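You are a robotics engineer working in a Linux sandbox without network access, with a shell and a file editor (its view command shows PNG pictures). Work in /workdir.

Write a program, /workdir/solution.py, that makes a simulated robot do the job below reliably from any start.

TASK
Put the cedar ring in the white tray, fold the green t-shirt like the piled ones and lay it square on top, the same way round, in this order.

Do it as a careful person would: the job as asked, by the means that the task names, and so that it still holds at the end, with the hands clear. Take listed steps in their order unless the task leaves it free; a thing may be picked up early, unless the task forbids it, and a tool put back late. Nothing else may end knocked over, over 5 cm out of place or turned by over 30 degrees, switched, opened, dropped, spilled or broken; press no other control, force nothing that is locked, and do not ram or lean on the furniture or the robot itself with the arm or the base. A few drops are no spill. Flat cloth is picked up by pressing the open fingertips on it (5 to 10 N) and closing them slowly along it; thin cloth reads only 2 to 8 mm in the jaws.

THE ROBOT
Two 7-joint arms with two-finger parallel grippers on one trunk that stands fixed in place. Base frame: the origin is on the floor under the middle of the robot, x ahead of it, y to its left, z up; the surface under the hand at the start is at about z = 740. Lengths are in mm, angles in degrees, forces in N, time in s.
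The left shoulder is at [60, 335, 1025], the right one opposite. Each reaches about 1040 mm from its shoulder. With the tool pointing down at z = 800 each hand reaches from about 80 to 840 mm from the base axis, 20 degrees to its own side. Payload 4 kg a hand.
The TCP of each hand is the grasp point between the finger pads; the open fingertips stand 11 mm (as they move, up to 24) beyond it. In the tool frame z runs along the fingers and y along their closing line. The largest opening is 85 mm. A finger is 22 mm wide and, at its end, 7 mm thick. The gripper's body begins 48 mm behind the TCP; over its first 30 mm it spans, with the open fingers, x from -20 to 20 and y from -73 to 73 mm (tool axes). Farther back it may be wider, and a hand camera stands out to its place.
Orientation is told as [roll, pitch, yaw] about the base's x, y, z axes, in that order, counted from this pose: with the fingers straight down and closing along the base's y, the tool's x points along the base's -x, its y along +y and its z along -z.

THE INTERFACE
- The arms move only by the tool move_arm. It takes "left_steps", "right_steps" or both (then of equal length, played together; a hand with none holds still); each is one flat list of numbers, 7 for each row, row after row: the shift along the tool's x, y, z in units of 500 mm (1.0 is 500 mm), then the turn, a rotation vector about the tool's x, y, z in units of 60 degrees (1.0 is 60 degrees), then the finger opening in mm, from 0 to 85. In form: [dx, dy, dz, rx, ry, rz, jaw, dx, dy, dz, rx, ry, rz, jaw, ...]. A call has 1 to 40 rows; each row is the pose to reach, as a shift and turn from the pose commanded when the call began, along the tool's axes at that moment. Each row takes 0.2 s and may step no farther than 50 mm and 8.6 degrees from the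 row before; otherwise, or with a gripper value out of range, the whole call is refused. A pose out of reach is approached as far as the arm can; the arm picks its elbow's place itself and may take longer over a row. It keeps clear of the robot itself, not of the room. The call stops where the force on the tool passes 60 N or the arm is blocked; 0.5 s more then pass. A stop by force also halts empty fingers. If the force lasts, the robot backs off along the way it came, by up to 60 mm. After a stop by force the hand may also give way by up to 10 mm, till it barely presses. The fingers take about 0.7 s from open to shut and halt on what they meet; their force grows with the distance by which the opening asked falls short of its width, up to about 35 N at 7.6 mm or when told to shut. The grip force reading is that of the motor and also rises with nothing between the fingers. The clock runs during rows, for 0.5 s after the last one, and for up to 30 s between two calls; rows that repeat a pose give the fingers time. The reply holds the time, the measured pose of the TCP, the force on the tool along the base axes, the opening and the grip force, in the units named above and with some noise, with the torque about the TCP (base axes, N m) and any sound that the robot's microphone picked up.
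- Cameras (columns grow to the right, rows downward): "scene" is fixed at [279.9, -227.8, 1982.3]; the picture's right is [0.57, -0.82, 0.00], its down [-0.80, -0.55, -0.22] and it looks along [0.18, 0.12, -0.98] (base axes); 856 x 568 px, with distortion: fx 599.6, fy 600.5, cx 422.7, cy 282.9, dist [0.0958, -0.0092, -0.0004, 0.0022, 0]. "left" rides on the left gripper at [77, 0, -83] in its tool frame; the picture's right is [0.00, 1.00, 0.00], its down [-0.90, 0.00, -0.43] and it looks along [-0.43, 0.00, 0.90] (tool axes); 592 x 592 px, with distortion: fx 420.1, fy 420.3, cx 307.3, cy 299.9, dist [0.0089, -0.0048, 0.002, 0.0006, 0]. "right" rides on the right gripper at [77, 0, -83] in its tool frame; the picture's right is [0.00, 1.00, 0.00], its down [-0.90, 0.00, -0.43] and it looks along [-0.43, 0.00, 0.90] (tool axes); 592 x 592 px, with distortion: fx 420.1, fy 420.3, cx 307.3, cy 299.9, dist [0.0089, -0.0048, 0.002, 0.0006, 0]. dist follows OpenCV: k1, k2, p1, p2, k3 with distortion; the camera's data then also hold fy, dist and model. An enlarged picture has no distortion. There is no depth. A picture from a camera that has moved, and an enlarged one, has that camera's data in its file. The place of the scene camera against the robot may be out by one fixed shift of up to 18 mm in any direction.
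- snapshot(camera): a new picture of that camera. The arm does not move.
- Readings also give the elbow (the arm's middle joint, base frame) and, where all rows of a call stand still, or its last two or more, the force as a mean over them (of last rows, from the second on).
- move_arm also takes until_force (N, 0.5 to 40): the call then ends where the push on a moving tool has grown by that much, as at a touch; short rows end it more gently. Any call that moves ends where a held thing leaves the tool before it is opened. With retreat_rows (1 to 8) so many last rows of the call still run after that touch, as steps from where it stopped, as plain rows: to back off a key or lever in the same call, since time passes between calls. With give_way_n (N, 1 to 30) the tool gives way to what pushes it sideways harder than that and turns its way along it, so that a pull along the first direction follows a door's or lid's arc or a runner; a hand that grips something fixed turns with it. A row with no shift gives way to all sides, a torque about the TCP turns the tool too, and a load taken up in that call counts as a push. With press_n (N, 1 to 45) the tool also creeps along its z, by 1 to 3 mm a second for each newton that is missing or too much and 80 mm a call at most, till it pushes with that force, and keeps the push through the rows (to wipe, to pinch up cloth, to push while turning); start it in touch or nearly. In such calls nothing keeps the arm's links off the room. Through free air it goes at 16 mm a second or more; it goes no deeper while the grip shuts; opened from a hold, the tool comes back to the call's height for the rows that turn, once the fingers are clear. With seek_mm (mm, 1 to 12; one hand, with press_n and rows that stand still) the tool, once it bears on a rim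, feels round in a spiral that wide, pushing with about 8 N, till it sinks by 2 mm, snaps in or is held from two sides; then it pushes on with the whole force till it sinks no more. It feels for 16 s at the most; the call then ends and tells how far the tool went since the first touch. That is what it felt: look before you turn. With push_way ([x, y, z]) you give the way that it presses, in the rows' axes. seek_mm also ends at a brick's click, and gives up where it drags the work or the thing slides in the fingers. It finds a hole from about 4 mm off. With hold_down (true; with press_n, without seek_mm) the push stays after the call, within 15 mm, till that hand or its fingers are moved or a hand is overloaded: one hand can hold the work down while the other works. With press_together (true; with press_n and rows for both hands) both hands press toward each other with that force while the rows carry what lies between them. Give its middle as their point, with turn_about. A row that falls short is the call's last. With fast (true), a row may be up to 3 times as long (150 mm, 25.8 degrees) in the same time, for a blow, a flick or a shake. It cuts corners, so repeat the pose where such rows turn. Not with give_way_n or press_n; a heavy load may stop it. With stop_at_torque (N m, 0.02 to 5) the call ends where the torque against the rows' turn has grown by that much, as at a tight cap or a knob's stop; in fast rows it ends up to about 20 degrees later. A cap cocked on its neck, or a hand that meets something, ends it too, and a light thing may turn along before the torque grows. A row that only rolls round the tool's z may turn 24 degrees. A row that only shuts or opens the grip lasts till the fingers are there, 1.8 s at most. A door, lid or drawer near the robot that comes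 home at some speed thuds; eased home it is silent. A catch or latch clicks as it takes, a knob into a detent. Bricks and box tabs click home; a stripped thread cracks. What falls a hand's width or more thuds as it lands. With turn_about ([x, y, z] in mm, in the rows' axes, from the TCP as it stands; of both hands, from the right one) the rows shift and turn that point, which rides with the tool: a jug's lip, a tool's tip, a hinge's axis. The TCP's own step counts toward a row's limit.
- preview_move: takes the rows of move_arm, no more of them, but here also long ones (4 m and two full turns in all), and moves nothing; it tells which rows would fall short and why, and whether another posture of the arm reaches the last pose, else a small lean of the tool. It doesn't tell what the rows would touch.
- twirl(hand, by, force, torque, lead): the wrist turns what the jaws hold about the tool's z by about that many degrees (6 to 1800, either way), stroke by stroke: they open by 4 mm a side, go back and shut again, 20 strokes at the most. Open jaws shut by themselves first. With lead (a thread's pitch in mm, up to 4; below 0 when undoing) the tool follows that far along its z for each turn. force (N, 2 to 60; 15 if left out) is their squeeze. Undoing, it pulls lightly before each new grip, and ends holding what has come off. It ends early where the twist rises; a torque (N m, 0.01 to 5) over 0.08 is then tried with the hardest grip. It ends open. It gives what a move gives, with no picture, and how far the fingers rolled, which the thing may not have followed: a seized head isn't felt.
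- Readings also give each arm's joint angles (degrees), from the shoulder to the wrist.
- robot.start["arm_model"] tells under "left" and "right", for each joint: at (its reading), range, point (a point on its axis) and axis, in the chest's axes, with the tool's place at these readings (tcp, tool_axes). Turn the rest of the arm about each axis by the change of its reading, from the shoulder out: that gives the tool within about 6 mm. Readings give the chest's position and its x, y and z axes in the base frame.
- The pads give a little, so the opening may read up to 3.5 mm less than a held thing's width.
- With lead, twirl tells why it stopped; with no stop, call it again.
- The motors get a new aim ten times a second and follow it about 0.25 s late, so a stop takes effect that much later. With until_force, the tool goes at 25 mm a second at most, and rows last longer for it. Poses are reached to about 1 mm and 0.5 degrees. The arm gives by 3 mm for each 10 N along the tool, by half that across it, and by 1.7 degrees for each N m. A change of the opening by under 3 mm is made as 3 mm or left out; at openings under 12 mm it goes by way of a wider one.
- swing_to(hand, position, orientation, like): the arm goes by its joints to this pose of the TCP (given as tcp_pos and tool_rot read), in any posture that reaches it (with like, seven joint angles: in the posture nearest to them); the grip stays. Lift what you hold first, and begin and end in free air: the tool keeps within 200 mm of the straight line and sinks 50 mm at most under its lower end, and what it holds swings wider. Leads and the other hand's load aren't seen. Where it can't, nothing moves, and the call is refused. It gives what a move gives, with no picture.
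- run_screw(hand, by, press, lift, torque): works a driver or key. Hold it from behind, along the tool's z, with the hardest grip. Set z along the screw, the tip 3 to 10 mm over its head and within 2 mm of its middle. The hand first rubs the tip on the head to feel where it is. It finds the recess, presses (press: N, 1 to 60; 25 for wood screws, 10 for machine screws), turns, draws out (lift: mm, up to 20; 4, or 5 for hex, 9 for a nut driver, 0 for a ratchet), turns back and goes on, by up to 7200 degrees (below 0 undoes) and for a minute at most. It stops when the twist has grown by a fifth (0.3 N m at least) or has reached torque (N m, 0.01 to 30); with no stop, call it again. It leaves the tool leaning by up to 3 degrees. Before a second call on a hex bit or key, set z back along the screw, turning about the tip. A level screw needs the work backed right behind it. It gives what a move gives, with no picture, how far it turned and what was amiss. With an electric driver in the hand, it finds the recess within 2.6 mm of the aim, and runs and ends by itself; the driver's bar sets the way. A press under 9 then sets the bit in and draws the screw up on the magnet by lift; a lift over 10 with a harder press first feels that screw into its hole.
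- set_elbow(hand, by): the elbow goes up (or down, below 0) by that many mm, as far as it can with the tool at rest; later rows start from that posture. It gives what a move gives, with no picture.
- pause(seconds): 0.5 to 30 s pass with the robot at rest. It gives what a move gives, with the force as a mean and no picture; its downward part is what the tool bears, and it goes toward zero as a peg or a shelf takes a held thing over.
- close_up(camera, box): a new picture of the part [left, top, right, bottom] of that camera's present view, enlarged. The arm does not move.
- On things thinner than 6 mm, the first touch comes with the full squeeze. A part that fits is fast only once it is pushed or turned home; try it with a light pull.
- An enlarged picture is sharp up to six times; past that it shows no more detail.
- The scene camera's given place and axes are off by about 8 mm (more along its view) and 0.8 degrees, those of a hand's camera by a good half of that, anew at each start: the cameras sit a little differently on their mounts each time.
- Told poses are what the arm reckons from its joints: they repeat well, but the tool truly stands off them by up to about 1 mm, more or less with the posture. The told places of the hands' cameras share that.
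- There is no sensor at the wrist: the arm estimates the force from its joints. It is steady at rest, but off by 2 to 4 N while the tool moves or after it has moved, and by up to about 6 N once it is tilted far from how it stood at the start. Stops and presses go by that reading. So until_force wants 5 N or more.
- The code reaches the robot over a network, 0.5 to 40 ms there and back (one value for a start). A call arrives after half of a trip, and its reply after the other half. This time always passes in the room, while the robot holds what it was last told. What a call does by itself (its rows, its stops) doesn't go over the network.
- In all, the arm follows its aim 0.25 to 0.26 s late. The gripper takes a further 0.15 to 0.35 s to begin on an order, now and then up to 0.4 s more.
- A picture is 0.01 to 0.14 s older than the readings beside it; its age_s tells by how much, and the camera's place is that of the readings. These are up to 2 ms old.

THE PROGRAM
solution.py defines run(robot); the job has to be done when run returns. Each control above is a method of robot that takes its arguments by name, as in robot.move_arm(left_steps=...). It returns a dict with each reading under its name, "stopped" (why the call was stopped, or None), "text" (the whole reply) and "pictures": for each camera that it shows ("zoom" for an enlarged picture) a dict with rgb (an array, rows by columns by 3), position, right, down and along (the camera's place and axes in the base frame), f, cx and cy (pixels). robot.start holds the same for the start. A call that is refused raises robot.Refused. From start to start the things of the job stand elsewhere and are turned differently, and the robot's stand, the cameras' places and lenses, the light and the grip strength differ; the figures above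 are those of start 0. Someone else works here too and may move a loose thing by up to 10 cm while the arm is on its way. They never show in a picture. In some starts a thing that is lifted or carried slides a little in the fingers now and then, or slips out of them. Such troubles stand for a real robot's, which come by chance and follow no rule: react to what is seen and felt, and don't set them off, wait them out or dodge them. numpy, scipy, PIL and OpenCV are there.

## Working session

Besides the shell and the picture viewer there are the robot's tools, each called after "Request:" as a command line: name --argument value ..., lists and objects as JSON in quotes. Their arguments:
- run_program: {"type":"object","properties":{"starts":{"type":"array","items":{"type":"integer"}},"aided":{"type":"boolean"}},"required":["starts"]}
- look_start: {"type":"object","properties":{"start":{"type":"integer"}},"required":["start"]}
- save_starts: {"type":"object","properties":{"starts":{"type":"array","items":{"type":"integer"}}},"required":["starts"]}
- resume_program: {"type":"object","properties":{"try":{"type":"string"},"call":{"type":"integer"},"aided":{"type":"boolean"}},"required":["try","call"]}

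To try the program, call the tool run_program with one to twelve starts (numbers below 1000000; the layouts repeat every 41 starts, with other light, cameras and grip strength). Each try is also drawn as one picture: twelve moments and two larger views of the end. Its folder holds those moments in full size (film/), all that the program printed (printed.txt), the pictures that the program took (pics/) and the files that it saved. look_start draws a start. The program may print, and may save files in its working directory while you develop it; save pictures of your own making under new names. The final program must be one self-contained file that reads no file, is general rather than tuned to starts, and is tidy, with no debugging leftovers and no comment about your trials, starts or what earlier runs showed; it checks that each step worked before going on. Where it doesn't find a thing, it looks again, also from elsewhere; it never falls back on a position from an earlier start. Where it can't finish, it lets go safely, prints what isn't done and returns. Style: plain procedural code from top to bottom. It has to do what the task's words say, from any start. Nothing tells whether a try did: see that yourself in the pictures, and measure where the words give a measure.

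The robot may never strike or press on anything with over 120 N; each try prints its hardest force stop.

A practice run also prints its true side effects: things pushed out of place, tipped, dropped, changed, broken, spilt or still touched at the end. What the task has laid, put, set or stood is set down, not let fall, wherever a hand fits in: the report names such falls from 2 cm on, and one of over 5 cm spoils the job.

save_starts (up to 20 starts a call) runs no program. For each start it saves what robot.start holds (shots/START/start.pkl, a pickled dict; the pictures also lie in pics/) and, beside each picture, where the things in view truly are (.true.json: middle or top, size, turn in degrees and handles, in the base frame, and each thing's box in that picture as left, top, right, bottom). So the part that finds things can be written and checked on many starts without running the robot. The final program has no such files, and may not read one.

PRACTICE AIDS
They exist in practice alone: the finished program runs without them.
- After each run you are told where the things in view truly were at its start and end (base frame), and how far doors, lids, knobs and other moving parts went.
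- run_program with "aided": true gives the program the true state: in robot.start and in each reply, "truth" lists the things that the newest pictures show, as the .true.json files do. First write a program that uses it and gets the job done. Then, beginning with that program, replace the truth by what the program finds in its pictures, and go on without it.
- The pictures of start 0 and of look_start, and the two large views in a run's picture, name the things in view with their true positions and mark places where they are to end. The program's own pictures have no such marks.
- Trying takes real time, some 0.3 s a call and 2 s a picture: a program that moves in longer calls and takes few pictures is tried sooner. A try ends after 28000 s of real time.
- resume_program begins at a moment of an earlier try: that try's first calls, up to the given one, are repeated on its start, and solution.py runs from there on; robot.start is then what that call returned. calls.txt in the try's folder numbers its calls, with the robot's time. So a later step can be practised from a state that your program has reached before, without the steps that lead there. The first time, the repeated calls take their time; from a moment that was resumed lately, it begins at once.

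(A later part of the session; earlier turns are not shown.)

```bash
cd /workdir/dev; cat src/1_arm.py dbg.py
```

```text
"""Puts the cedar ring in the white tray, folds the green t-shirt and lays it on the pile.

Lengths are in mm and angles in degrees, in the base frame. The pose of a hand is
[x, y, z of the shut fingertips, yaw, lean along x, lean along y, opening].
"""
import re

import cv2
import numpy as np
from scipy.ndimage import uniform_filter1d
from scipy.spatial import cKDTree
from scipy.spatial.distance import cdist
from scipy.spatial.transform import Rotation as Rot

HANDS = ("left", "right")
SIDE = {"left": 1.0, "right": -1.0}
DOWN = np.diag([-1.0, 1.0, -1.0])
UPPER_ARM, FOREARM, HAND_LENGTH, FINGER, REACH = 420.8, 314.4, 333.5, 24.0, 712.0
CAMERA_PLACE, CAMERA_TILT = np.array([77.0, 0.0, -83.0 - FINGER]), 25.4
TABLE, VIEW_HEIGHT = 740.0, 615.0
RING_WIDTH, RING_HEIGHT = 48.0, 16.0

# One half of the flat shirt, from the hem round the sleeve to the collar: [along, across].
HALF_SHIRT = np.array([[0, 158], [248, 160], [245, 200], [315, 238], [395, 137], [430, 60], [438, 52], [427, 30]], float)
SHIRT = np.vstack([HALF_SHIRT, HALF_SHIRT[::-1] * [1, -1]])
HEM_WIDTH = 2 * SHIRT[0, 1]

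# What is known at the moment: the robot, its last reply, the hands' poses and what has been seen.
S = {}


class Trouble(Exception):
    """A step did not go as planned."""


# ---------------------------------------------------------------- geometry

def length(v):
    return float(np.linalg.norm(v))


def unit(v):
    return np.asarray(v, float) / (length(v) + 1e-9)


def heading(v):
    return np.degrees(np.arctan2(v[1], v[0]))


def way(angle):
    return np.array([np.cos(np.radians(angle)), np.sin(np.radians(angle))])


def frame(angle):
    return np.array([way(angle), way(angle + 90)])


def wrap(angle, period=360.0):
    return (angle + period / 2) % period - period / 2


def arccos(value):
    return np.degrees(np.arccos(np.clip(value, -1, 1)))


def tool_axes(yaw, lean):
    tilt = cv2.Rodrigues(np.radians([lean[1], -lean[0], 0.0]))[0]
    return tilt @ cv2.Rodrigues(np.radians([0.0, 0.0, yaw]))[0] @ DOWN


def axes(pose):
    return tool_axes(pose[3], pose[4:6])


def tcp(pose):
    return pose[:3] - FINGER * axes(pose)[:, 2]


def drawn_back(jaw):
    """How far the open fingertips stand behind the shut ones."""
    return 13.0 * (jaw / 85.0) ** 2


# ---------------------------------------------------------------- reach of the arms

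def shoulder(hand):
    return np.array([60.0, 335.0 * SIDE[hand], 1025.0])


def bearing(hand, xy):
    return heading(xy[:2] - shoulder(hand)[:2])


def posture(hand, pose):
    """Bearing, shoulder, elbow and wrist angles of the elbow-up arm, and the wrist's distance."""
    along = axes(pose)[:, 2]
    d = pose[:3] - HAND_LENGTH * along - shoulder(hand)
    span = min(length(d), UPPER_ARM + FOREARM - 1)
    elbow = 180 - arccos((UPPER_ARM ** 2 + FOREARM ** 2 - span ** 2) / (2 * UPPER_ARM * FOREARM))
    upper = arccos(unit(d)[2]) - arccos((UPPER_ARM ** 2 + span ** 2 - FOREARM ** 2) / (2 * UPPER_ARM * span))
    rise, run_out = way(upper + elbow)
    return heading(d), upper, elbow, arccos(np.r_[run_out * unit(d[:2]), rise] @ along), length(d)


def overreach(hand, pose):
    """1 where the pose is too far for the arm, -1 where it is too near, else 0."""
    *_, wrist, far = posture(hand, pose)
    return 1 if far > REACH or wrist > 110 else -1 if far < 262 else 0


def reachable(hand, pose):
    """The pose, leaned from or toward the shoulder as far as the arm needs."""
    pose = np.array(pose, float)
    stretched = way(bearing(hand, pose)) * arccos(unit(shoulder(hand) - pose[:3])[2])
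    for _ in range(120):
        excess = overreach(hand, pose)
        if not excess or length(stretched - pose[4:6]) < 1:
            break
        pose[4:6] += excess * unit(stretched - pose[4:6])
    return pose


def elbow_place(hand, pose):
    out, upper, *_ = posture(hand, pose)
    return shoulder(hand) + UPPER_ARM * np.r_[way(upper)[1] * way(out), way(upper)[0]]


def arm_line(hand, pose):
    """Points along the middle of the arm, from the shoulder to the gripper."""
    along = axes(pose)[:, 2]
    joints = [shoulder(hand), elbow_place(hand, pose), pose[:3] - HAND_LENGTH * along, pose[:3] - 94 * along]
    return np.vstack([np.linspace(a, b, 12) for a, b in zip(joints, joints[1:])])


def clearance(poses):
    return cdist(*[arm_line(h, poses[h]) for h in HANDS]).min() if len(poses) == 2 else np.inf


def feasible(poses):
    """The poses within reach, with the wrists leaned apart where the arms come close."""
    poses = {h: reachable(h, q) for h, q in poses.items()}
    for _ in range(20):
        if clearance(poses) > 125:
            break
        poses = {h: reachable(h, q - [0, 0, 0, 0, 0, 1.5 * SIDE[h], 0]) for h, q in poses.items()}
    return poses


def grip_pose(hand, point, closing, camera_out=0.0):
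    """A pose with both fingertips level, closing along that heading or as near to it as the reach allows.

    The camera stands away from the shoulder, or about camera_out degrees further round to the hand's own side.
    """
    out = bearing(hand, point)
    liked = out + 180 + SIDE[hand] * camera_out
    wanted = liked + wrap(closing + 90 - liked, 180)
    for share in np.linspace(0, 1, 7):
        yaw = wanted + share * wrap(out - wanted, 180)
        for lean in np.arange(0, 26 + 30 * share, 2.0):
            pose = np.r_[point, yaw, lean * way(out + wrap(yaw - out, 180)), 0.0]
            if overreach(hand, pose) <= 0:
                return pose
    raise Trouble(f"the {hand} hand does not reach the place")


def level_pair(points, yaw):
    """Poses on the table with level fingertips, leaned as little as the reach and the other arm allow."""
    choices = [[q for q in (np.r_[points[h], TABLE, yaw, -lean * way(yaw), 0.0] for lean in range(-12, 52, 3)) if not overreach(h, q)] for h in HANDS]
    pairs = [dict(left=left, right=right) for left in choices[0] for right in choices[1]]
    if not pairs:
        raise Trouble("the hands do not reach the cloth")
    return max(pairs, key=lambda poses: (min(clearance(poses), 127), -sum(length(q[4:6]) for q in poses.values())))


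# ---------------------------------------------------------------- moving

def note(reply, hands):
    """Keeps the reply, and takes these hands' poses from its readings."""
    S["reply"] = reply
    for h in hands:
        R = Rot.from_euler("xyz", reply[h + "_tool_rot"], degrees=True).as_matrix() @ DOWN
        lean = unit(R[:2, 2]) * arccos(-R[2, 2])
        yaw = -heading((tool_axes(0.0, lean).T @ R)[:2, 0])
        S[h] = np.r_[reply[h + "_tcp_pos"] + FINGER * R[:, 2], S[h][3] + wrap(yaw - S[h][3]), lean, S[h][6]]


def opening(hand):
    return S["reply"][hand + "_opening"]


def row(hand, pose):
    R = axes(S[hand])
    turn = Rot.from_matrix(R.T @ axes(pose)).as_rotvec(degrees=True)
    return np.r_[R.T @ (tcp(pose) - tcp(S[hand])) / 500.0, turn / 60.0, pose[6]].tolist()


def between(now, aim, step, least=1):
    """Poses from now to aim for the hands together, each within one row of the one before."""
    shift = max(length(aim[h][:3] - now[h][:3]) for h in aim)
    turn = max(length(aim[h][3:6] - now[h][3:6]) for h in aim)
    n = max(least, int(np.ceil(max(shift / step, turn / 8.0) - 1e-6)))
    return [{h: np.r_[(now[h] + (aim[h] - now[h]) * k / n)[:6], aim[h][6]] for h in aim} for k in range(1, n + 1)]


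def go(*legs, step=45.0, pressing=False, **options):
    """Moves along the legs and tells whether a touch that was asked for ended the move.

    A leg is {hand: {p, by, yaw, lean or jaw: value}}, with its own "step" or least "rows" if wanted.
    """
    hands = [h for h in HANDS if any(h in leg for leg in legs)]
    path = [{h: S[h] for h in hands}]
    for leg in legs:
        aim = {h: path[-1][h].copy() for h in hands}
        for h in hands:
            change = leg.get(h, {})
            for key, part in (("p", slice(0, 3)), ("yaw", 3), ("lean", slice(4, 6)), ("jaw", 6)):
                aim[h][part] = change.get(key, aim[h][part])
            aim[h][:3] += change.get("by", 0.0)
        for poses in between(path[-1], aim, leg.get("step", step), leg.get("rows", 1)):
            path += between(path[-1], feasible(poses), 46.0)
    path = path[1:]
    while path:
        path[:1] = between({h: S[h] for h in hands}, path[0], 47.0)
        part = path[:40]
        reply = S["robot"].move_arm(**{h + "_steps": [v for poses in part for v in row(h, poses[h])] for h in hands}, **options)
        gaps = [max(length(reply[h + "_tcp_pos"] - tcp(poses[h])) for h in hands) for poses in part]
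        short = [int(re.search(r"\d+", reply[key])[0]) for key in reply if "out of reach" in key]
        done = min(short) if short and gaps[-1] > 15 else len(part)
        fault = reply["stopped"] or ("a pose is out of reach" if short and gaps[done - 1] > 15 else None)
        log("reach", [(key, reply[key]) for key in reply if "out of reach" in key]) if short else None
        S.update(part[done - 1])
        note(reply, hands if fault or not pressing else ())
        if fault and "as much as was asked" in fault:
            return True
        if fault:
            log("!!", fault, [reply[h + "_joint angles"] for h in HANDS], {h: S[h].round().tolist() for h in hands})
            raise Trouble(fault)
        path = path[done:]
    return False


def each(hands, **change):
    return {h: change for h in hands}


def still(hands, rows=2):
    return {**each(hands), "rows": rows}


def at(pose, up=0.0, jaw=None):
    return dict(p=pose[:3] + [0, 0, up], yaw=pose[3], lean=pose[4:6], jaw=pose[6] if jaw is None else jaw)


def swing(hand, pose):
    """Goes to the pose by the joints, with the elbow up."""
    out, upper, elbow, wrist, _ = posture(hand, pose)
    like = np.array([-SIDE[hand] * out, upper, 0.0, elbow, 0.0, wrist, SIDE[hand] * (180 + out - pose[3])])
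    angles = Rot.from_matrix(axes(pose) @ DOWN.T).as_euler("xyz", degrees=True)
    reply = S["robot"].swing_to(hand=hand, position=tcp(pose).tolist(), orientation=angles.tolist(), like=like.tolist())
    S[hand] = np.r_[pose[:6], S[hand][6]]
    note(reply, [hand])
    log("swing", hand, reply[hand + "_joint angles"])


def rest_pose(hand):
    return np.array([400.0, 380.0 * SIDE[hand], TABLE + 316, 180.0, 0.0, 0.0, 85.0])


def untwist():
    """Brings an elbow that has drifted sideways back up."""
    for h in HANDS:
        if length(S["reply"][h + "_elbow"] - elbow_place(h, S[h])) > 80:
            swing(h, S[h])


def pinch(poses, jaw, press=8.0, least=1.2):
    """Presses the open fingertips on the cloth and shuts them on at least that thickness; wider after setbacks."""
    jaw += 6 * min(S["setbacks"], 3)
    sink, S["pinched"] = dict.fromkeys(poses, 0.0), poses

    def leg(gap, up):
        return {h: at(q, up + abs(axes(q)[2, :2]) @ [4, gap / 2] - drawn_back(gap) - sink[h], gap) for h, q in poses.items()}

    go(leg(jaw, 130), leg(jaw, 25), still(poses))
    free = {h: S["reply"][h + "_force"][2] for h in poses}
    go({**leg(jaw, 10), "step": 15}, {**leg(jaw, 0), "step": 5}, still(poses), pressing=True)
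    brief("touch", poses)
    for h in poses:
        sink[h] = np.clip(0.4 * (press + free[h] - S["reply"][h + "_force"][2]), -3.0, 4.0)
    go(leg(jaw, 0), leg(0.45 * jaw, 0), leg(0, 0), still(poses, 1), pressing=True)
    brief("shut %s" % np.round(list(sink.values()), 1), poses)
    check_hold(poses, least)


def check_hold(hands, least=1.2):
    if any(opening(h) < least for h in hands):
        raise Trouble("the cloth is not in the fingers")


def let_go(hands, jaw=30.0, *ways_out):
    go({**each(hands, jaw=jaw), "rows": 2}, *[{**each(hands, by=by), "step": 15} for by in (*ways_out, [0, 0, 30])], each(hands, by=[0, 0, 100]))


def holds(hand):
    return S[hand][6] == 0 and opening(hand) > 1.2


def back_off(hands=HANDS):
    """Opens these hands and lifts them clear."""
    for _ in range(3):
        try:
            go({**{h: dict(jaw=min(max(opening(h), S[h][6]) + 28, 85)) for h in hands}, "rows": 2},
               {h: dict(p=np.r_[S[h][:2], max(S[h][2], TABLE + 200)]) for h in hands}, step=25)
            return
        except Trouble as trouble:
            print("Setback:", trouble)


def feel(hand, pose, jaw, above, below):
    """Lowers the open fingertips through the pose till they touch, and gives the height of what they met."""
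    go({hand: at(pose, above, jaw)}, still([hand]))
    if not go({hand: at(pose, -below, jaw)}, step=5, until_force=6):
        raise Trouble("nothing is felt under the hand")
    return S[hand][2] + drawn_back(jaw)

# ---------------------------------------------------------------- debugging (not in the final program)
import time
T0 = time.time()
V = {}


def log(*a):
    with open("log.txt", "a") as f:
        print("[%5.1f %4.0f]" % (S.get("reply", {}).get("t", 0), time.time() - T0), *[np.round(x, 1).tolist() if isinstance(x, (np.ndarray, float, np.floating)) else x for x in a], file=f)


def brief(tag, hands=HANDS):
    r = S["reply"]
    log(tag, *[x for h in hands for x in ("|" + h[0], S[h][:6].round().astype(int).tolist(), "F", r[h + "_force"], "jaw", r[h + "_opening"], r[h + "_grasp_force"])])


def log_truth(r):
    S["pictures"] = S.get("pictures", 0) + 1
    for g in r.get("truth", []):
        if g["name"] == "green t-shirt":
            log("  pic", S["pictures"], "tee", np.array(g["own_corners"]).astype(int), "neck", g["neck"], "open", g["lies_open"], "top", g["top_z"], "corners", np.array(g["corners"]).astype(int)[:, :2])
        if g["name"] == "cedar ring" and "pile top" not in S:
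            log("  pic", S["pictures"], "ring", g["centre"])


def stereo(xy):
    for dy in (-60, 60):
        lean = -CAMERA_TILT * way(180)
        place = np.r_[xy[0] - 25, xy[1] + dy - 20 * (xy[1] - S["middle"] > 300), TABLE + 420] - tool_axes(180, lean) @ CAMERA_PLACE
        go({"left": dict(p=place, yaw=180, lean=lean, jaw=85)})
        S["robot"].snapshot(camera="left")


def peek():
    pass
```

```bash
cd /workdir/dev; cat src/2_see.py
```

```text
# ---------------------------------------------------------------- seeing

def project(picture, points):
    d = points - picture["position"]
    x, y = (d @ picture[axis] / (d @ picture["along"]) for axis in ("right", "down"))
    k1, k2, p1, p2, k3 = picture.get("dist", np.zeros(5))
    r2 = x * x + y * y
    gain = 1 + r2 * (k1 + r2 * (k2 + r2 * k3))
    column = picture["cx"] + picture["f"] * (x * gain + 2 * p1 * x * y + p2 * (r2 + 2 * x * x))
    line = picture["cy"] + picture.get("fy", picture["f"]) * (y * gain + 2 * p2 * x * y + p1 * (r2 + 2 * y * y))
    return column.astype(np.float32), line.astype(np.float32)


def top_view(picture, z):
    """The picture laid on the level plane at height z: each pixel's place, and its colour against the table's.

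    Brightness, red over green and green over blue are logarithms, so the light and the camera's cast drop out.
    """
    ticks = np.linspace(-0.8, 0.8, 600) * (picture["position"][2] - z)
    places = np.dstack(np.meshgrid(ticks, ticks, indexing="ij")) + picture["position"][:2]
    pixels = project(picture, np.dstack([places, np.full(places.shape[:2], z)]))
    rgb = cv2.remap(picture["rgb"], *pixels, cv2.INTER_LINEAR)
    rim = (np.minimum(*pixels) < 5) | (np.maximum(*pixels) > len(picture["rgb"]) - 6)
    logs = np.log(cv2.GaussianBlur(rgb.astype(np.float32), (0, 0), 1.0) + 4)
    colours = np.dstack([logs.mean(2), -np.diff(logs, axis=2)])
    key = picture["camera"] + " wood"
    if key not in S:
        light, red, yellow = colours.transpose(2, 0, 1)
        S[key] = np.median(colours[(light > np.median(light)) & (abs(red - 0.2) < 0.12) & (abs(yellow - 0.3) < 0.14)], axis=0)
    light, red, yellow = (colours - S[key]).transpose(2, 0, 1)
    return dict(places=places, pixel=ticks[1] - ticks[0], light=light, rim=rim,
                wood=(abs(red) < 0.07) & (abs(yellow) < 0.09) & (light > -0.55),
                green=((red < -0.27) & (yellow > -0.2)) | ((red < 0.08) & (yellow > 0.35)),
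                print=(yellow > 0.4) & (red > -0.27),
                orange=(yellow > 0.3) & (red > 0.12) & (red < 0.2 + 0.4 * yellow),
                cedar=(red > 0.22) & (yellow < 0.9 * red) & (red < 0.62),
                white=(red < -0.05) & (red > -0.25) & (yellow < -0.08) & (light > -0.15))


def outlines(view, colour, least):
    """The outlines of the patches of that colour that are wider than least and wholly in view, the largest first."""
    size = max(1, round(least / view["pixel"] / 2)) * 2 + 1
    mask = cv2.morphologyEx(view[colour].astype(np.uint8), cv2.MORPH_OPEN, cv2.getStructuringElement(cv2.MORPH_ELLIPSE, (size, size)))
    found = sorted(cv2.findContours(mask, cv2.RETR_EXTERNAL, cv2.CHAIN_APPROX_NONE)[0], key=cv2.contourArea, reverse=True)
    return [view["places"][c[:, 0, 1], c[:, 0, 0]] for c in found if len(c) > 20 and not view["rim"][c[:, 0, 1], c[:, 0, 0]].any()]


def area(outline):
    return cv2.contourArea(outline.astype(np.float32))


def centroid(outline):
    m = cv2.moments(outline.astype(np.float32))
    return np.array([m["m10"], m["m01"]]) / m["m00"]


def rectangle(outline):
    """Middle, size and angle of the least rectangle round the outline; its first side is the one nearest to x."""
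    angle = wrap(cv2.minAreaRect(outline.astype(np.float32))[2], 90)
    own = outline @ frame(angle).T
    return (own.min(0) + own.max(0)) / 2 @ frame(angle), np.ptp(own, axis=0), angle


def resample(outline, step):
    closed = np.vstack([outline, outline[:1]])
    run_length = np.r_[0, np.cumsum(np.linalg.norm(np.diff(closed, axis=0), axis=1))]
    return np.column_stack([np.interp(np.arange(0, run_length[-1], step), run_length, v) for v in closed.T])


def snapshot(hand):
    """A picture from that hand, with the camera's place corrected by what is known of its error."""
    reply = S["robot"].snapshot(camera=hand)
    log_truth(reply)
    picture = dict(reply["pictures"][hand], camera=hand)
    error = S.get(hand + " error", np.zeros(2)) * (0.5 + 0.5 * (picture["position"][2] - TABLE) / VIEW_HEIGHT)
    picture["position"] = picture["position"] - error @ [picture["right"], picture["down"]]
    return picture


def look_down(hand, xy, yaw=180.0):
    """A picture from straight above xy, with the other hand out of the way."""
    lean = -CAMERA_TILT * way(yaw)
    place = np.r_[xy, TABLE + VIEW_HEIGHT] - tool_axes(yaw, lean) @ CAMERA_PLACE
    go({h: dict(p=place, yaw=yaw, lean=lean, jaw=85) if h == hand else at(rest_pose(h)) for h in HANDS})
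    untwist()
    return snapshot(hand)


def shirt_in(picture, z=TABLE + 4):
    found = [o for o in outlines(top_view(picture, z), "green", 4) if area(o) > 8000]
    return resample(found[0], 2.0) if found else None


def ring_in(picture):
    """The middle of the ring's underside; its height follows from how large the ring looks."""
    view, eye = top_view(picture, TABLE), picture["position"]
    for outline in outlines(view, "cedar", 6):
        narrow, wide = sorted(cv2.minAreaRect(outline.astype(np.float32))[1])
        middle = centroid(outline)
        top = eye[2] + (TABLE - eye[2]) * RING_WIDTH / narrow
        round_enough = wide < 1.3 * narrow and 0.7 < area(outline) / (narrow * wide) < 0.86
        if round_enough and abs(top - TABLE) < 130 and S["front"] < middle[0] < S["back"]:
            z = np.clip(top, TABLE + RING_HEIGHT, TABLE + 80) - RING_HEIGHT / 2
            return eye + (np.r_[middle, TABLE] - eye) * (eye[2] - z) / (eye[2] - TABLE) - [0, 0, RING_HEIGHT / 2]
    return None


def tray_in(picture):
    view = top_view(picture, TABLE + 30)
    view["white"] &= (view["places"][..., 0] > S["front"]) & (view["places"][..., 0] < S["back"])
    for outline in outlines(view, "white", 60):
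        middle, size, angle = rectangle(outline)
        if size.min() > 150 and size.max() < 350 and area(outline) > 0.8 * size.prod():
            return dict(middle=middle, size=size, angle=angle)
    return None


def pile_in(picture):
    """The top shirt of the pile; its angle is the heading of the end where the collar's seams show."""
    view = top_view(picture, S["pile top"])
    for outline in outlines(view, "orange", 10):
        middle, size, angle = rectangle(outline)
        if size.min() > 150 and size.max() < 300 and area(outline) > 0.85 * size.prod():
            own = (view["places"] - middle) @ frame(angle).T / size
            seams = abs(view["light"] - cv2.GaussianBlur(view["light"], (0, 0), 3.0))
            ends = [seams[(abs(own[..., 0] - end) < 0.13) & (abs(own[..., 1]) < 0.3)].mean() for end in (0.3, -0.3)]
            log("pile", middle, size, angle, np.array(ends) * 1000)
            return dict(middle=middle, size=size, angle=angle + 180 * np.argmax(ends))
    return None


def free_run(ticks, share, start):
    """The ends of the stretch round start in which the share of free table stays high."""
    blocked = np.r_[ticks[0], ticks[share < 0.75], ticks[-1]]
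    return blocked[blocked < start].max(), blocked[blocked > start].min()


def measure_table(picture, heap):
    """Finds the front, the back and the middle line of the free part of the table round the heap."""
    view = top_view(picture, TABLE)
    x, y = view["places"][:, 0, 0], view["places"][0, :, 1]
    free = view["wood"] | (np.linalg.norm(view["places"] - centroid(heap), axis=2) < np.ptp(heap, axis=0).max() * 0.7)
    middle = centroid(heap)
    S["front"], S["back"] = free_run(x, free[:, abs(y - middle[1]) < 200].mean(1), middle[0])
    S["middle"] = np.mean(free_run(y, free[(x > middle[0]) & (x < S["back"])].mean(0), middle[1]))
    log("table", S["front"], S["back"], S["middle"])


def camera_error(pictures):
    """The camera's sideways error, from two pictures that it took at one place, turned differently."""
    seen = [centroid(shirt_in(p)) for p in pictures]
    turned = [np.array([p["right"], p["down"]]).T[:2] for p in pictures]
    return np.linalg.solve(turned[0] - turned[1], seen[0] - seen[1])


def print_in(picture, outline, z):
    """The middle of the shirt's print, if that shows."""
    view = top_view(picture, z)
    spots = [p for p in view["places"][view["print"]] if cv2.pointPolygonTest(outline.astype(np.float32), tuple(p), True) > 8]
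    return np.mean(spots, axis=0) if len(spots) * view["pixel"] ** 2 > 300 else None


def see_shirt():
    """The shirt's outline and the middle of its print."""
    for aside in (0, 300, -300):
        picture = look_down("left" if aside >= 0 else "right", [S["front"] + 150, S["middle"] + aside])
        outline = shirt_in(picture)
        if outline is not None:
            return outline, print_in(picture, outline, TABLE + 4)
    raise Trouble("the shirt is not in sight")


def fit(model, outline, headings):
    """Lays the model on the outline, starting from each heading; gives the least mean gap, its origin and its heading."""
    model, tree, results = resample(model, 6.0), cKDTree(outline), []
    for angle in headings:
        origin = outline.mean(0) - model.mean(0) @ frame(angle)
        for k in range(30):
            gaps, nearest = tree.query(model @ frame(angle) + origin)
            weights = 1 / (1 + (gaps / max(4.0, 40.0 - 2 * k)) ** 2)
            own, seen = np.average(model, 0, weights), np.average(outline[nearest], 0, weights)
            H = ((model - own) * weights[:, None]).T @ (outline[nearest] - seen)
            angle = heading([H[0, 0] + H[1, 1], H[0, 1] - H[1, 0]])
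            origin = seen - own @ frame(angle)
        gaps = np.minimum(cdist(model @ frame(angle) + origin, outline), 25)
        results.append(((gaps.min(0).mean() + gaps.min(1).mean()) / 2, origin, angle % 360))
    return min(results, key=lambda result: result[0])


def half_width():
    """How far from the shirt's middle line its sides are folded."""
    return S["packet"][1] / 2 - 1


def fit_folded(outline):
    """The best fit of a shirt that has its collar toward the robot and none, one or both of its sides folded in."""
    limits = ((np.inf, np.inf), (np.inf, half_width()), (half_width(), half_width()))
    models = [np.clip(resample(SHIRT, 2.0), [0, -right], [np.inf, left]) for right, left in limits]
    return min((fit(model, outline, [180]) for model in models), key=lambda result: result[0])


def corners(outline):
    """Indices of the places where the outline turns sharply outward."""
    before, after = outline - np.roll(outline, 15, axis=0), np.roll(outline, -15, axis=0) - outline
    turn = wrap(heading(after.T) - heading(before.T)) * np.sign(cv2.contourArea(outline.astype(np.float32), True))
    return [i for i in np.flatnonzero(turn > 40) if turn[i] >= np.take(turn, range(i - 14, i + 15), mode="wrap").max()]


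def bulk(outline):
    """The places that lie deepest inside the outline."""
    low = outline.min(0) - 10
    inside = cv2.fillPoly(np.zeros(np.int32(np.ptp(outline, axis=0))[::-1] + 20, np.uint8), [np.int32(outline - low)], 1)
    depth = cv2.distanceTransform(inside, cv2.DIST_L2, 5).T
    return np.argwhere(depth > 0.8 * depth.max()) + low


def loose_end(outline):
    """The part of the outline that stands out farthest from the bulk of the heap."""
    return outline[uniform_filter1d(cKDTree(bulk(outline)).query(outline)[0], 35, mode="wrap").argmax()]


def hem_of(outline):
    """The two ends of the best straight edge that is as long as the hem and has the sides running off squarely."""
    best, points = None, corners(outline)
    for i in points:
        for j in points:
            edge = np.take(outline, range(i, i + (j - i) % len(outline) + 1), axis=0, mode="wrap")
            width = length(edge[-1] - edge[0])
            if not 250 < width < 345 or 2.0 * len(edge) > 1.25 * width:
                continue
            bow = abs((edge - edge[0]) @ way(heading(edge[-1] - edge[0]) + 90)).max()
            sides = [outline[(i - 45) % len(outline)] - edge[0], outline[(j + 45) % len(outline)] - edge[-1]]
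            skew = [abs(side @ unit(edge[-1] - edge[0])) + 90 - length(side) for side in sides]
            cost = bow + 0.5 * abs(width - HEM_WIDTH) + 0.5 * min(skew) + 0.2 * max(skew)
            log("hem?", edge[0], edge[-1], width, bow, np.array(skew), cost)
            if cost < 50 and (best is None or cost < best[0]):
                best = cost, edge[0], edge[-1]
    return best and best[1:]


def edge_at(own, axis, place, sign, band=8.0):
    """The outermost reach of the outline along one axis, at a place on the other."""
    off = abs(own[:, 1 - axis] - place)
    return sign * np.max(sign * own[off < off.min() + band, axis])


def is_packet(outline, mark, slack=0.0):
    """Whether the shirt lies as a neat oblong of the pile's size, with its chest up and its collar away from the robot."""
    middle, size, angle = rectangle(outline)
    own = (outline - middle) @ frame(angle).T
    bulges = [size[k] / 2 - np.median([side * edge_at(own, k, t * size[1 - k], side, 3) for t in np.linspace(-0.4, 0.4, 17)])
              for k in (0, 1) for side in (1, -1)]
    if mark is None or max(abs(size - S["packet"])) > 18 + slack or area(outline) < 0.85 * size.prod() or max(bulges) > 15:
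        return False
    along, across = frame(angle) @ (mark - middle)
    return along < -15 and abs(across) < 20 and abs(angle) < 25
```

```bash
cd /workdir/dev; cat src/3_ring.py src/4_shirt.py
```

```text
# ---------------------------------------------------------------- the table and the ring

def survey():
    """Finds the shirt and the free part of the table, and measures the left camera's error on the way."""
    for h in HANDS[::-1]:
        swing(h, rest_pose(h))
    for hand, xy in (("left", (420, 50)), ("left", (500, 350)), ("right", (500, -300))):
        heap = shirt_in(look_down(hand, xy))
        if heap is not None:
            break
    else:
        raise Trouble("the shirt is not in sight")
    above = centroid(heap) - [60, 0]
    S["left error"] = camera_error([look_down("left", above, yaw) for yaw in (90.0, 180.0)])
    picture = snapshot("left")
    measure_table(picture, shirt_in(picture))
    S["spot"] = handover_spot(picture)
    log("error", S["left error"], "spot", S["spot"])


def handover_spot(picture):
    """A bare place on the table, as near to both shoulders as there is one."""
    view = top_view(picture, TABLE)
    bare = cv2.morphologyEx(view["wood"].astype(np.uint8), cv2.MORPH_CLOSE, np.ones((5, 5)))
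    places = view["places"][cv2.distanceTransform(bare, cv2.DIST_L2, 5) * view["pixel"] > 80]
    if not len(places):
        raise Trouble("the table has no bare place")
    return places[cdist(places, [shoulder(h)[:2] for h in HANDS]).max(1).argmin()]


def find(name, finder, first):
    """Looks down on the stretch of the table first mm left of its middle, then on the others, till the finder sees its thing."""
    for forward in (130, 260):
        for aside in sorted((440, 0, -440), key=lambda a: abs(a - first)):
            thing = finder(look_down("left" if aside >= 0 else "right", [S["front"] + forward, S["middle"] + aside]))
            if thing is not None:
                return thing
    raise Trouble(f"the {name} is not in sight")


def lies_in(tray, point):
    return bool(np.all(abs(frame(tray["angle"]) @ (point[:2] - tray["middle"])) < tray["size"] / 2 - 20))


def nearest_hand(point):
    return min(HANDS, key=lambda h: length(point[:2] - shoulder(h)[:2]))


def take_ring(hand, ring):
    """Follows the ring from close above, feels for what it lies on and grips it; gives that height."""
    for _ in range(4):
        pose = grip_pose(hand, ring, 90)
        go({hand: at(pose, 150, 85)}, {hand: at(pose, 50, 85)}, still([hand]))
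        seen = ring_in(snapshot(hand))
        if seen is None:
            raise Trouble("the ring is no longer there")
        moved, ring = length((seen - ring)[:2]), seen
        if moved < 20:
            break
    ground = feel(hand, grip_pose(hand, ring, 90), 72, 25, 30)
    brief("ground %.1f ring %s" % (ground, ring.round()), [hand])
    go({hand: dict(p=np.r_[S[hand][:2], ground + 3 - drawn_back(RING_WIDTH)])}, {hand: dict(jaw=0)})
    brief("ring", [hand])
    if abs(opening(hand) - RING_WIDTH) > 5:
        raise Trouble("the ring is not in the fingers")
    return ground


def set_ring_down(hand, way_points, height):
    """Carries the ring at that height and lowers it at the last point till it touches."""
    poses = [grip_pose(hand, np.r_[xy, height], 90) for xy in way_points]
    go({hand: dict(p=np.r_[S[hand][:2], height])}, *[{hand: at(q)} for q in poses], {hand: at(poses[-1], TABLE + 25 - height)}, still([hand]), step=35)
    touched = go({hand: at(poses[-1], TABLE - 12 - height)}, step=5, until_force=6)
    brief("set %s" % touched, [hand])
    go({hand: dict(jaw=70), "rows": 2}, {hand: dict(by=[0, 0, 150])})


def put_ring_in_tray():
    """Where one hand does not reach both the ring and the tray, the ring changes hands on the table."""
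    tray, aside = find("tray", tray_in, -440), 440
    for _ in range(8):
        try:
            ring = find("ring", ring_in, aside)
            aside, hand = ring[1] - S["middle"], nearest_hand(tray["middle"])
            direct = length((ring - shoulder(hand))[:2]) < 700 or nearest_hand(ring) == hand
            log("ring at", ring, direct)
            if direct:
                tray = find("tray", tray_in, tray["middle"][1] - S["middle"])
                if lies_in(tray, ring):
                    return
            else:
                hand = nearest_hand(ring)
            go({h: at(rest_pose(h)) for h in HANDS if h != hand})
            ground = take_ring(hand, ring)
            if direct:
                set_ring_down(hand, [tray["middle"] - [25, 0]], TABLE + 80)
            else:
                set_ring_down(hand, [[S["front"] + 85, ring[1] - SIDE[hand] * 150], S["spot"]], ground + 20)
            aside = S[hand][1] - S["middle"]
        except Trouble as trouble:
            log("trouble", trouble)
            print("Setback:", trouble)
            for h in HANDS:
                if holds(h) and S[h][2] > TABLE + 55:
                    set_ring_down(h, [S["spot"]], S[h][2])
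            back_off()
    raise Trouble("the ring is not in the tray")


def measure_pile():
    """Feels how high the pile is and measures its top shirt, whose rounded edges reach a little beyond its face."""
    S["pile top"] = TABLE + 40
    middle = find("pile", pile_in, 440)["middle"]
    hand = nearest_hand(middle)
    pose = grip_pose(hand, np.r_[middle, TABLE], 90)
    go({hand: at(pose, 200, 40)})
    S["pile top"] = feel(hand, pose, 40, 100, 0)
    log("pile top", S["pile top"])
    go({hand: at(pose, 200, 40)})
    S["pile"] = find("pile", pile_in, middle[1] - S["middle"])
    S["packet"] = S["pile"]["size"] + [12, 10]
    if abs(S["pile"]["angle"]) > 45:
        raise Trouble("the pile is turned too far for the arms")


# ---------------------------------------------------------------- spreading the shirt

def centre_line():
    """Where the shirt is laid: on the table's middle, or as near to it as suits both arms."""
    return float(np.clip(0, S["middle"] - 50, S["middle"] + 45))


def tip_grip(hand, outline, tip):
    """A pinch just inside a tip of the outline, closing along the tip."""
    inward = unit(outline[np.linalg.norm(outline - tip, axis=1) < 70].mean(0) - tip)
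    return grip_pose(hand, np.r_[tip + 12 * inward, TABLE], heading(inward))


def lay_out(hand, yaw):
    """Lifts what one hand holds till it hangs free and lays it out across the table, over itself."""
    x, y = S["front"] + 210, S["middle"] + 15
    height = max(S[hand][2], TABLE + (440 if abs(S[hand][1] - y) > 280 else 200))
    go({hand: dict(p=np.r_[S[hand][:2], height])}, {hand: dict(p=[x, y + SIDE[hand] * 110, TABLE + 490])}, {hand: dict(yaw=yaw)},
       still([hand], 3), {hand: dict(p=[x, y + SIDE[hand] * 60, TABLE + 286])}, {hand: dict(p=[x, y - SIDE[hand] * 220, TABLE + 16], lean=[0, 0])})
    brief("drawn", [hand])
    let_go([hand], 40)


def draw_out(outline):
    """Lays the heap out by its loosest end."""
    tip = loose_end(outline)
    pose = tip_grip("left", outline, tip)
    natural = bearing("left", tip) + 180
    turn = wrap(90 - heading(tip - centroid(outline)))
    if not pose[4:6].any():
        pose[3] = natural + wrap(pose[3] + turn / 2 - natural, 180) - turn / 2
    pose[3] = np.clip(pose[3], natural - 150, natural + 150)
    pinch({"left": pose}, 40)
    lay_out("left", np.clip(pose[3] + turn, natural - 140, natural + 140))


def start_afresh(outline, mark):
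    """Takes the shirt by its top layer, wherever it lies, so that its folds fall out."""
    point = bulk(outline).mean(0) if mark is None else mark
    hand = nearest_hand(point)
    pose = grip_pose(hand, np.r_[point, TABLE], 90)
    go({h: at(pose, 250, 40) if h == hand else at(rest_pose(h)) for h in HANDS})
    pose[2] = feel(hand, pose, 40, 140, 10)
    pinch({hand: pose}, 40, press=5)
    lay_out(hand, 180.0)


def put_down():
    """After a mishap: what a hand still carries is laid out on the table, and the hands let go."""
    carrying = [h for h in HANDS if holds(h) and length((S[h] - S["pinched"][h])[:3]) > 50]
    if carrying:
        other = [h for h in HANDS if h != carrying[0]]
        back_off(other)
        try:
            go({h: at(rest_pose(h)) for h in other})
            lay_out(carrying[0], S[carrying[0]][3])
        except Trouble as trouble:
            print("Setback:", trouble)
    back_off()


def pair(middle, gap, angle, yaws, **change):
    """A leg for both hands, gap apart round the middle, on a line turned by the angle from the y axis."""
    return {h: dict(p=middle + np.r_[SIDE[h] * gap / 2 * way(90 + angle), 0], yaw=yaws[h] + angle, **change) for h in HANDS}


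def hang_up(place, yaws, widest):
    """Lifts what both hands hold to that place, draws it taut between them and gives their distance."""
    across = (S["left"] - S["right"])[:2]
    start, gap, angle = (S["left"] + S["right"])[:3] / 2 + [0, 0, 100], length(across), wrap(heading(across) - 90)
    gap = min(gap, widest - 20)
    go(each(HANDS, by=[0, 0, 100]), *[pair(start + (place - start) * f, gap, angle * (1 - f), yaws) for f in (0.25, 0.5, 0.75)],
       pair(place, gap, 0, yaws, lean=[10, 0]), still(HANDS))
    go(pair(place, widest, 0, yaws), step=10, until_force=5)
    brief("taut")
    check_hold(HANDS)
    return length((S["left"] - S["right"])[:2])


def tips_of(outline, last):
    """The two tips that lie farthest apart; or, if the shirt was last laid by two tips, one of those and a new one."""
    points = outline[(abs(outline[:, 1] - S["middle"]) < 245) | (outline[:, 0] < S["front"] + 220)]
    if last is None:
        spans = cdist(points, points)
        return points[list(np.unravel_index(spans.argmax(), spans.shape))] if spans.max() > 320 else None
    own = (points - last[0]) @ frame(heading(last[1] - last[0])).T
    apex = points[abs(own[:, 1]).argmax()]
    ends = [points[np.argmax(side * own[:, 0] - 0.5 * abs(own[:, 1]))] for side in (1, -1)]
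    return np.array([apex, max(ends, key=lambda end: length(end - apex))]) if abs(own[:, 1]).max() > 100 else None


def lay_by_tips(outline, tips):
    """Hangs the shirt between two tips and lays it away from the robot; gives the places where they were let go."""
    pinch({h: tip_grip(h, outline, tip) for h, tip in zip(HANDS, sorted(tips, key=lambda p: -p[1]))}, 40)
    x, y, yaws = S["front"], S["middle"], dict.fromkeys(HANDS, 180.0)
    gap = hang_up(np.array([x + 130, y, TABLE + 410]), yaws, 470) - 12
    go(pair([x + 65, y, TABLE + 346], gap, 0, yaws, lean=[0, 0]), pair([x + 345, y, TABLE + 46], gap, 0, yaws), pair([x + 405, y, TABLE + 11], gap, 0, yaws), step=40)
    places = [S[h][:2].copy() for h in HANDS]
    let_go(HANDS, 40)
    return places


def lay_by_hem(outline, left, right, turned):
    """Lays the shirt by its hem corners, away from the robot or, if turned, across the table."""
    across = unit(left - right)
    inward = way(heading(across) + 90) * np.sign(way(heading(across) + 90) @ (centroid(outline) - left))
    angle, poses, yaws = wrap(heading(across) - 90), {}, {}
    end = -90.0 if turned else 0.0
    for h, corner in zip(HANDS, (left, right)):
        pose = grip_pose(h, np.r_[corner, TABLE], heading(inward))
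        sideways = (way(pose[3]) @ inward) ** 2
        pose[:2] += (5 + 10 * sideways) * inward - (15 - 10 * sideways) * SIDE[h] * across
        yaws[h] = min(pose[3] - angle + np.array([-180, 0, 180]), key=lambda yaw: max(abs(yaw + a - bearing(h, corner) - 180) for a in (angle, end)))
        poses[h] = np.r_[pose[:3], yaws[h] + angle, pose[4:]]
    pinch(poses, 30)
    x, y = S["front"], centre_line()
    above = np.array([x + (240 if turned else 100), y, TABLE + 470])
    gap = min(hang_up(above, yaws, HEM_WIDTH - 6) - 10, HEM_WIDTH - 24)
    if turned:
        side = 1 if S["middle"] >= -15 else -1
        aside = np.array([x + 235, S["middle"] + side * 220, TABLE + 466])
        go(*[pair(above + (aside - above) * f, gap, end * f, yaws) for f in (0.25, 0.5, 0.75, 1)], pair(aside - [0, 0, 100], gap, end, yaws),
           pair([x + 235, -side * 30, TABLE + 11], gap, end, yaws, lean=[0, 0]), step=35)
    else:
        go(pair([x + 5, y, TABLE + 461], gap, 0, yaws, lean=[0, 0]), still(HANDS, 4), pair([x + 25, y, TABLE + 416], gap, 0, yaws),
           pair([x + 380, y, TABLE + 56], gap, 0, yaws, lean=[10, 0]), {**pair([x + 427, y, TABLE + 9], gap, 0, yaws, lean=[15, 0]), "step": 25}, step=35)
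    brief("laid")
    right_corner = S["right"][:2].copy()
    let_go(HANDS)
    return right_corner if turned else None


def spread(outline, mark, before):
    """One step toward a shirt that lies flat, face down, with its hem away from the robot; gives what the next step should know."""
    hem, tips = hem_of(outline), tips_of(outline, before.get("tips"))
    misfit, _, angle = fit(SHIRT, outline, range(0, 360, 30))
    log("shirt: misfit", misfit, angle, "mark", mark, "hem", hem, "tips", tips)
    if hem:
        left, right = sorted(hem, key=lambda p: -p[1])
        turned = False
        if before.get("corner") is not None:
            left, right = sorted(hem, key=lambda p: length(p - before["corner"]))
        elif misfit < 11:
            left, right = sorted(hem, key=lambda p: p @ way(angle + (90 if mark is None else -90)))
            turned = abs(wrap(heading(left - right) - 90)) > 100
            if turned:
                left, right = right, left
        return dict(corner=lay_by_hem(outline, left, right, turned))
    if tips is not None and before.get("count", 0) < 3:
        return dict(tips=lay_by_tips(outline, tips), count=before.get("count", 0) + 1)
    draw_out(outline)
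    return {}


# ---------------------------------------------------------------- folding

def turn_over(targets, rest, arch):
    """Carries the pinched cloth over an arch to the targets, lets it go and brushes the pinched edge flat."""
    legs = [{} for _ in range(10)]
    for h, target in targets.items():
        start, travel = S[h], target - S[h][:2]
        for leg, f in zip(legs, np.linspace(0.1, 1, 10)):
            done, height = (1 - np.cos(np.pi * f)) / 2, arch * length(travel) * np.sin(np.pi * f) + rest * f
            leg[h] = dict(p=np.r_[start[:2] + done * travel, TABLE + height], lean=start[4:6] * (1 - f))
    onward = unit(sum(target - S[h][:2] for h, target in targets.items()))
    go(*legs, step=28)
    brief("over", targets)
    check_hold(HANDS)
    let_go(HANDS, 26, [0, 0, 5], np.r_[22 * onward, 4])


def fold_side(outline, origin, angle, side):
    """Folds the side to the left (1) or right (-1) of the line from hem to collar, by its hem corner and its cuff."""
    R = frame(angle)
    own = (outline - origin) @ R.T
    upper = own[own[:, 0] > 230]
    cuff = upper[np.argmax(upper @ [0.2, side])] - [2, side * 12]
    along = edge_at(own, 0, side * 120, -1) + 20
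    corner = np.array([along, edge_at(own, 1, along, side) - side * 8])
    points = dict(zip(HANDS[::-side], (corner, cuff)))
    log("side", side, corner, cuff)
    pinch(level_pair({h: p @ R + origin for h, p in points.items()}, angle), 30, press=9)
    turn_over({h: [u, side * min(2 * half_width() + 6 - side * v, side * v)] @ R + origin for h, (u, v) in points.items()}, 14, 0.375)


def fold_collar(outline):
    """Folds the near end of the strip over by its shoulders, flaps and all, so that the pile's length remains."""
    middle, size, angle = rectangle(outline)
    R = frame(angle)
    own = (outline - middle) @ R.T
    short_of_hem = np.clip(size[0] + 30 - 2 * S["packet"][0], 5, 30)
    poses, targets = {}, {}
    for h in HANDS:
        across = sum(edge_at(own, 1, 60 - size[0] / 2, side) for side in (1, -1)) / 2 + SIDE[h] * (half_width() - 22)
        point = [edge_at(own, 0, across, -1, 3) + 15, across] @ R + middle
        poses[h] = grip_pose(h, np.r_[point, TABLE], angle, 70)
        targets[h] = [edge_at(own, 0, 0, 1, 60) - short_of_hem, across] @ R + middle
    log("strip", middle, size, angle)
    pinch(poses, 44, press=12)
    turn_over(targets, 18, 0.27)


# ---------------------------------------------------------------- stacking

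def stack(outline):
    """Takes the packet by its sides near the collar, lets it hang and lays it out on the pile."""
    S["pile"] = find("pile", pile_in, S["pile"]["middle"][1] - S["middle"])
    pile, top = S["pile"], S["pile top"]
    middle, size, angle = rectangle(outline)
    R = frame(angle)
    own = (outline - middle) @ R.T
    along = min(edge_at(own, 0, side * (size[1] / 2 - 22), 1, 4) for side in (1, -1)) - 58
    hang, poses = size[0] / 2 + along, {}
    for h in HANDS:
        point = [along, edge_at(own, 1, along, SIDE[h]) * 0.97 - SIDE[h] * 25] @ R + middle
        poses[h] = grip_pose(h, np.r_[point, TABLE], angle + 90)
        poses[h][4:6] -= SIDE[h] * 10 * R[1]
    log("packet", middle, size, angle, "along", along)
    pinch(poses, 62, press=12, least=4.0)
    start, gap = (S["left"] + S["right"])[:2] / 2, length((S["left"] - S["right"])[:2])

    def leg(xy, z, turn, leans, slack):
        both = pair(np.r_[xy, z], gap - slack, turn, dict.fromkeys(HANDS, 180.0))
        return {h: dict(both[h], lean=lean * way(turn + 90) + 20 * way(turn)) for h, lean in zip(HANDS, leans)}

    def over_pile(forward, up):
        return leg(pile["middle"] + [forward + 2, -3] @ frame(pile["angle"]), top + up, pile["angle"], (0, 40), 12)

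    go(leg(start - 20 * R[0], TABLE + 70, angle, (-10, 10), 8), leg(start - 120 * R[0], TABLE + hang + 20, angle, (-10, 15), 8),
       leg(start - 140 * R[0], TABLE + hang + 90, angle, (-10, 20), 8), over_pile(-99, hang + 45), still(HANDS, 3), step=30)
    brief("hung")
    check_hold(HANDS, 3.0)
    go(over_pile(-105, hang - 10), over_pile(along - 45, 60), over_pile(along, 18), step=20)
    brief("placed")
    go({**each(HANDS, jaw=34), "rows": 2}, {**{h: dict(by=-35 * axes(S[h])[:, 2] + [0, 0, 10]) for h in HANDS}, "step": 15}, each(HANDS, by=[0, 0, 100]))


def lies_on_pile():
    """Whether the shirt lies neatly and squarely on the pile, with each of its edges near the pile's."""
    pile, z = S["pile"], S["pile top"] + 15
    picture = look_down("left", pile["middle"])
    outline = shirt_in(picture, z)
    if outline is None:
        return False
    own = (outline - pile["middle"]) @ frame(pile["angle"]).T
    misses = np.r_[own.max(0), -own.min(0)] - np.tile(S["packet"] / 2, 2)
    log("result", *rectangle(own))
    return is_packet(outline, print_in(picture, outline, z + 15)) and max(abs(misses)) < 20 and abs(rectangle(own)[2]) < 8


def fold_and_stack():
    """Looks at the shirt and does what it needs next, till it lies on the pile."""
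    before, folded = {}, False
    for _ in range(V["steps"]):
        outline, mark = see_shirt()
        misfit, origin, angle = fit_folded(outline)
        wide = [side for side in (1, -1) if max(side * (outline - origin) @ way(angle + 90)) > half_width() + 14]
        astray = abs(centroid(outline)[1] - S["middle"]) > 230
        packed = not astray and S["setbacks"] < 4 and is_packet(outline, mark, 4)
        log("seen: misfit", misfit, origin, angle, "mark", mark, "wide", wide, "size", rectangle(outline)[1], "setbacks", S["setbacks"])
        try:
            if packed:
                stack(outline)
            elif S["setbacks"] < 4 and misfit < 11 and mark is None and abs(angle - 180) < 15:
                if wide:
                    fold_side(outline, origin, angle, wide[0])
                else:
                    fold_collar(outline)
                before, folded = {}, True
            elif astray or folded or S["setbacks"] > 4:
                start_afresh(outline, mark)
                before, folded = {}, False
            else:
                before = spread(outline, mark, before)
            S["setbacks"] = 0
        except Trouble as trouble:
            log("trouble", trouble)
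            print("Setback:", trouble)
            S["setbacks"] += 1
            put_down()
        if packed and lies_on_pile() and accept():
            return
    raise Trouble("the shirt does not come out neat")


def run(robot):
    S.clear()
    S.update({h: np.array([0, 0, 0, 180.0, 0, 0, 85.0]) for h in HANDS}, robot=robot, setbacks=0)
    note(robot.start, HANDS)
    variant(robot)
    to_do = ["putting the ring in the tray", "folding the shirt and laying it on the pile"]
    try:
        survey()
        put_ring_in_tray()
        to_do.pop(0)
        measure_pile()
        fold_and_stack()
        log("done")
    except (Trouble, robot.Refused) as trouble:
        log("trouble", trouble)
        print(f"Not done: {', '.join(to_do)} ({trouble})")
        back_off()
```

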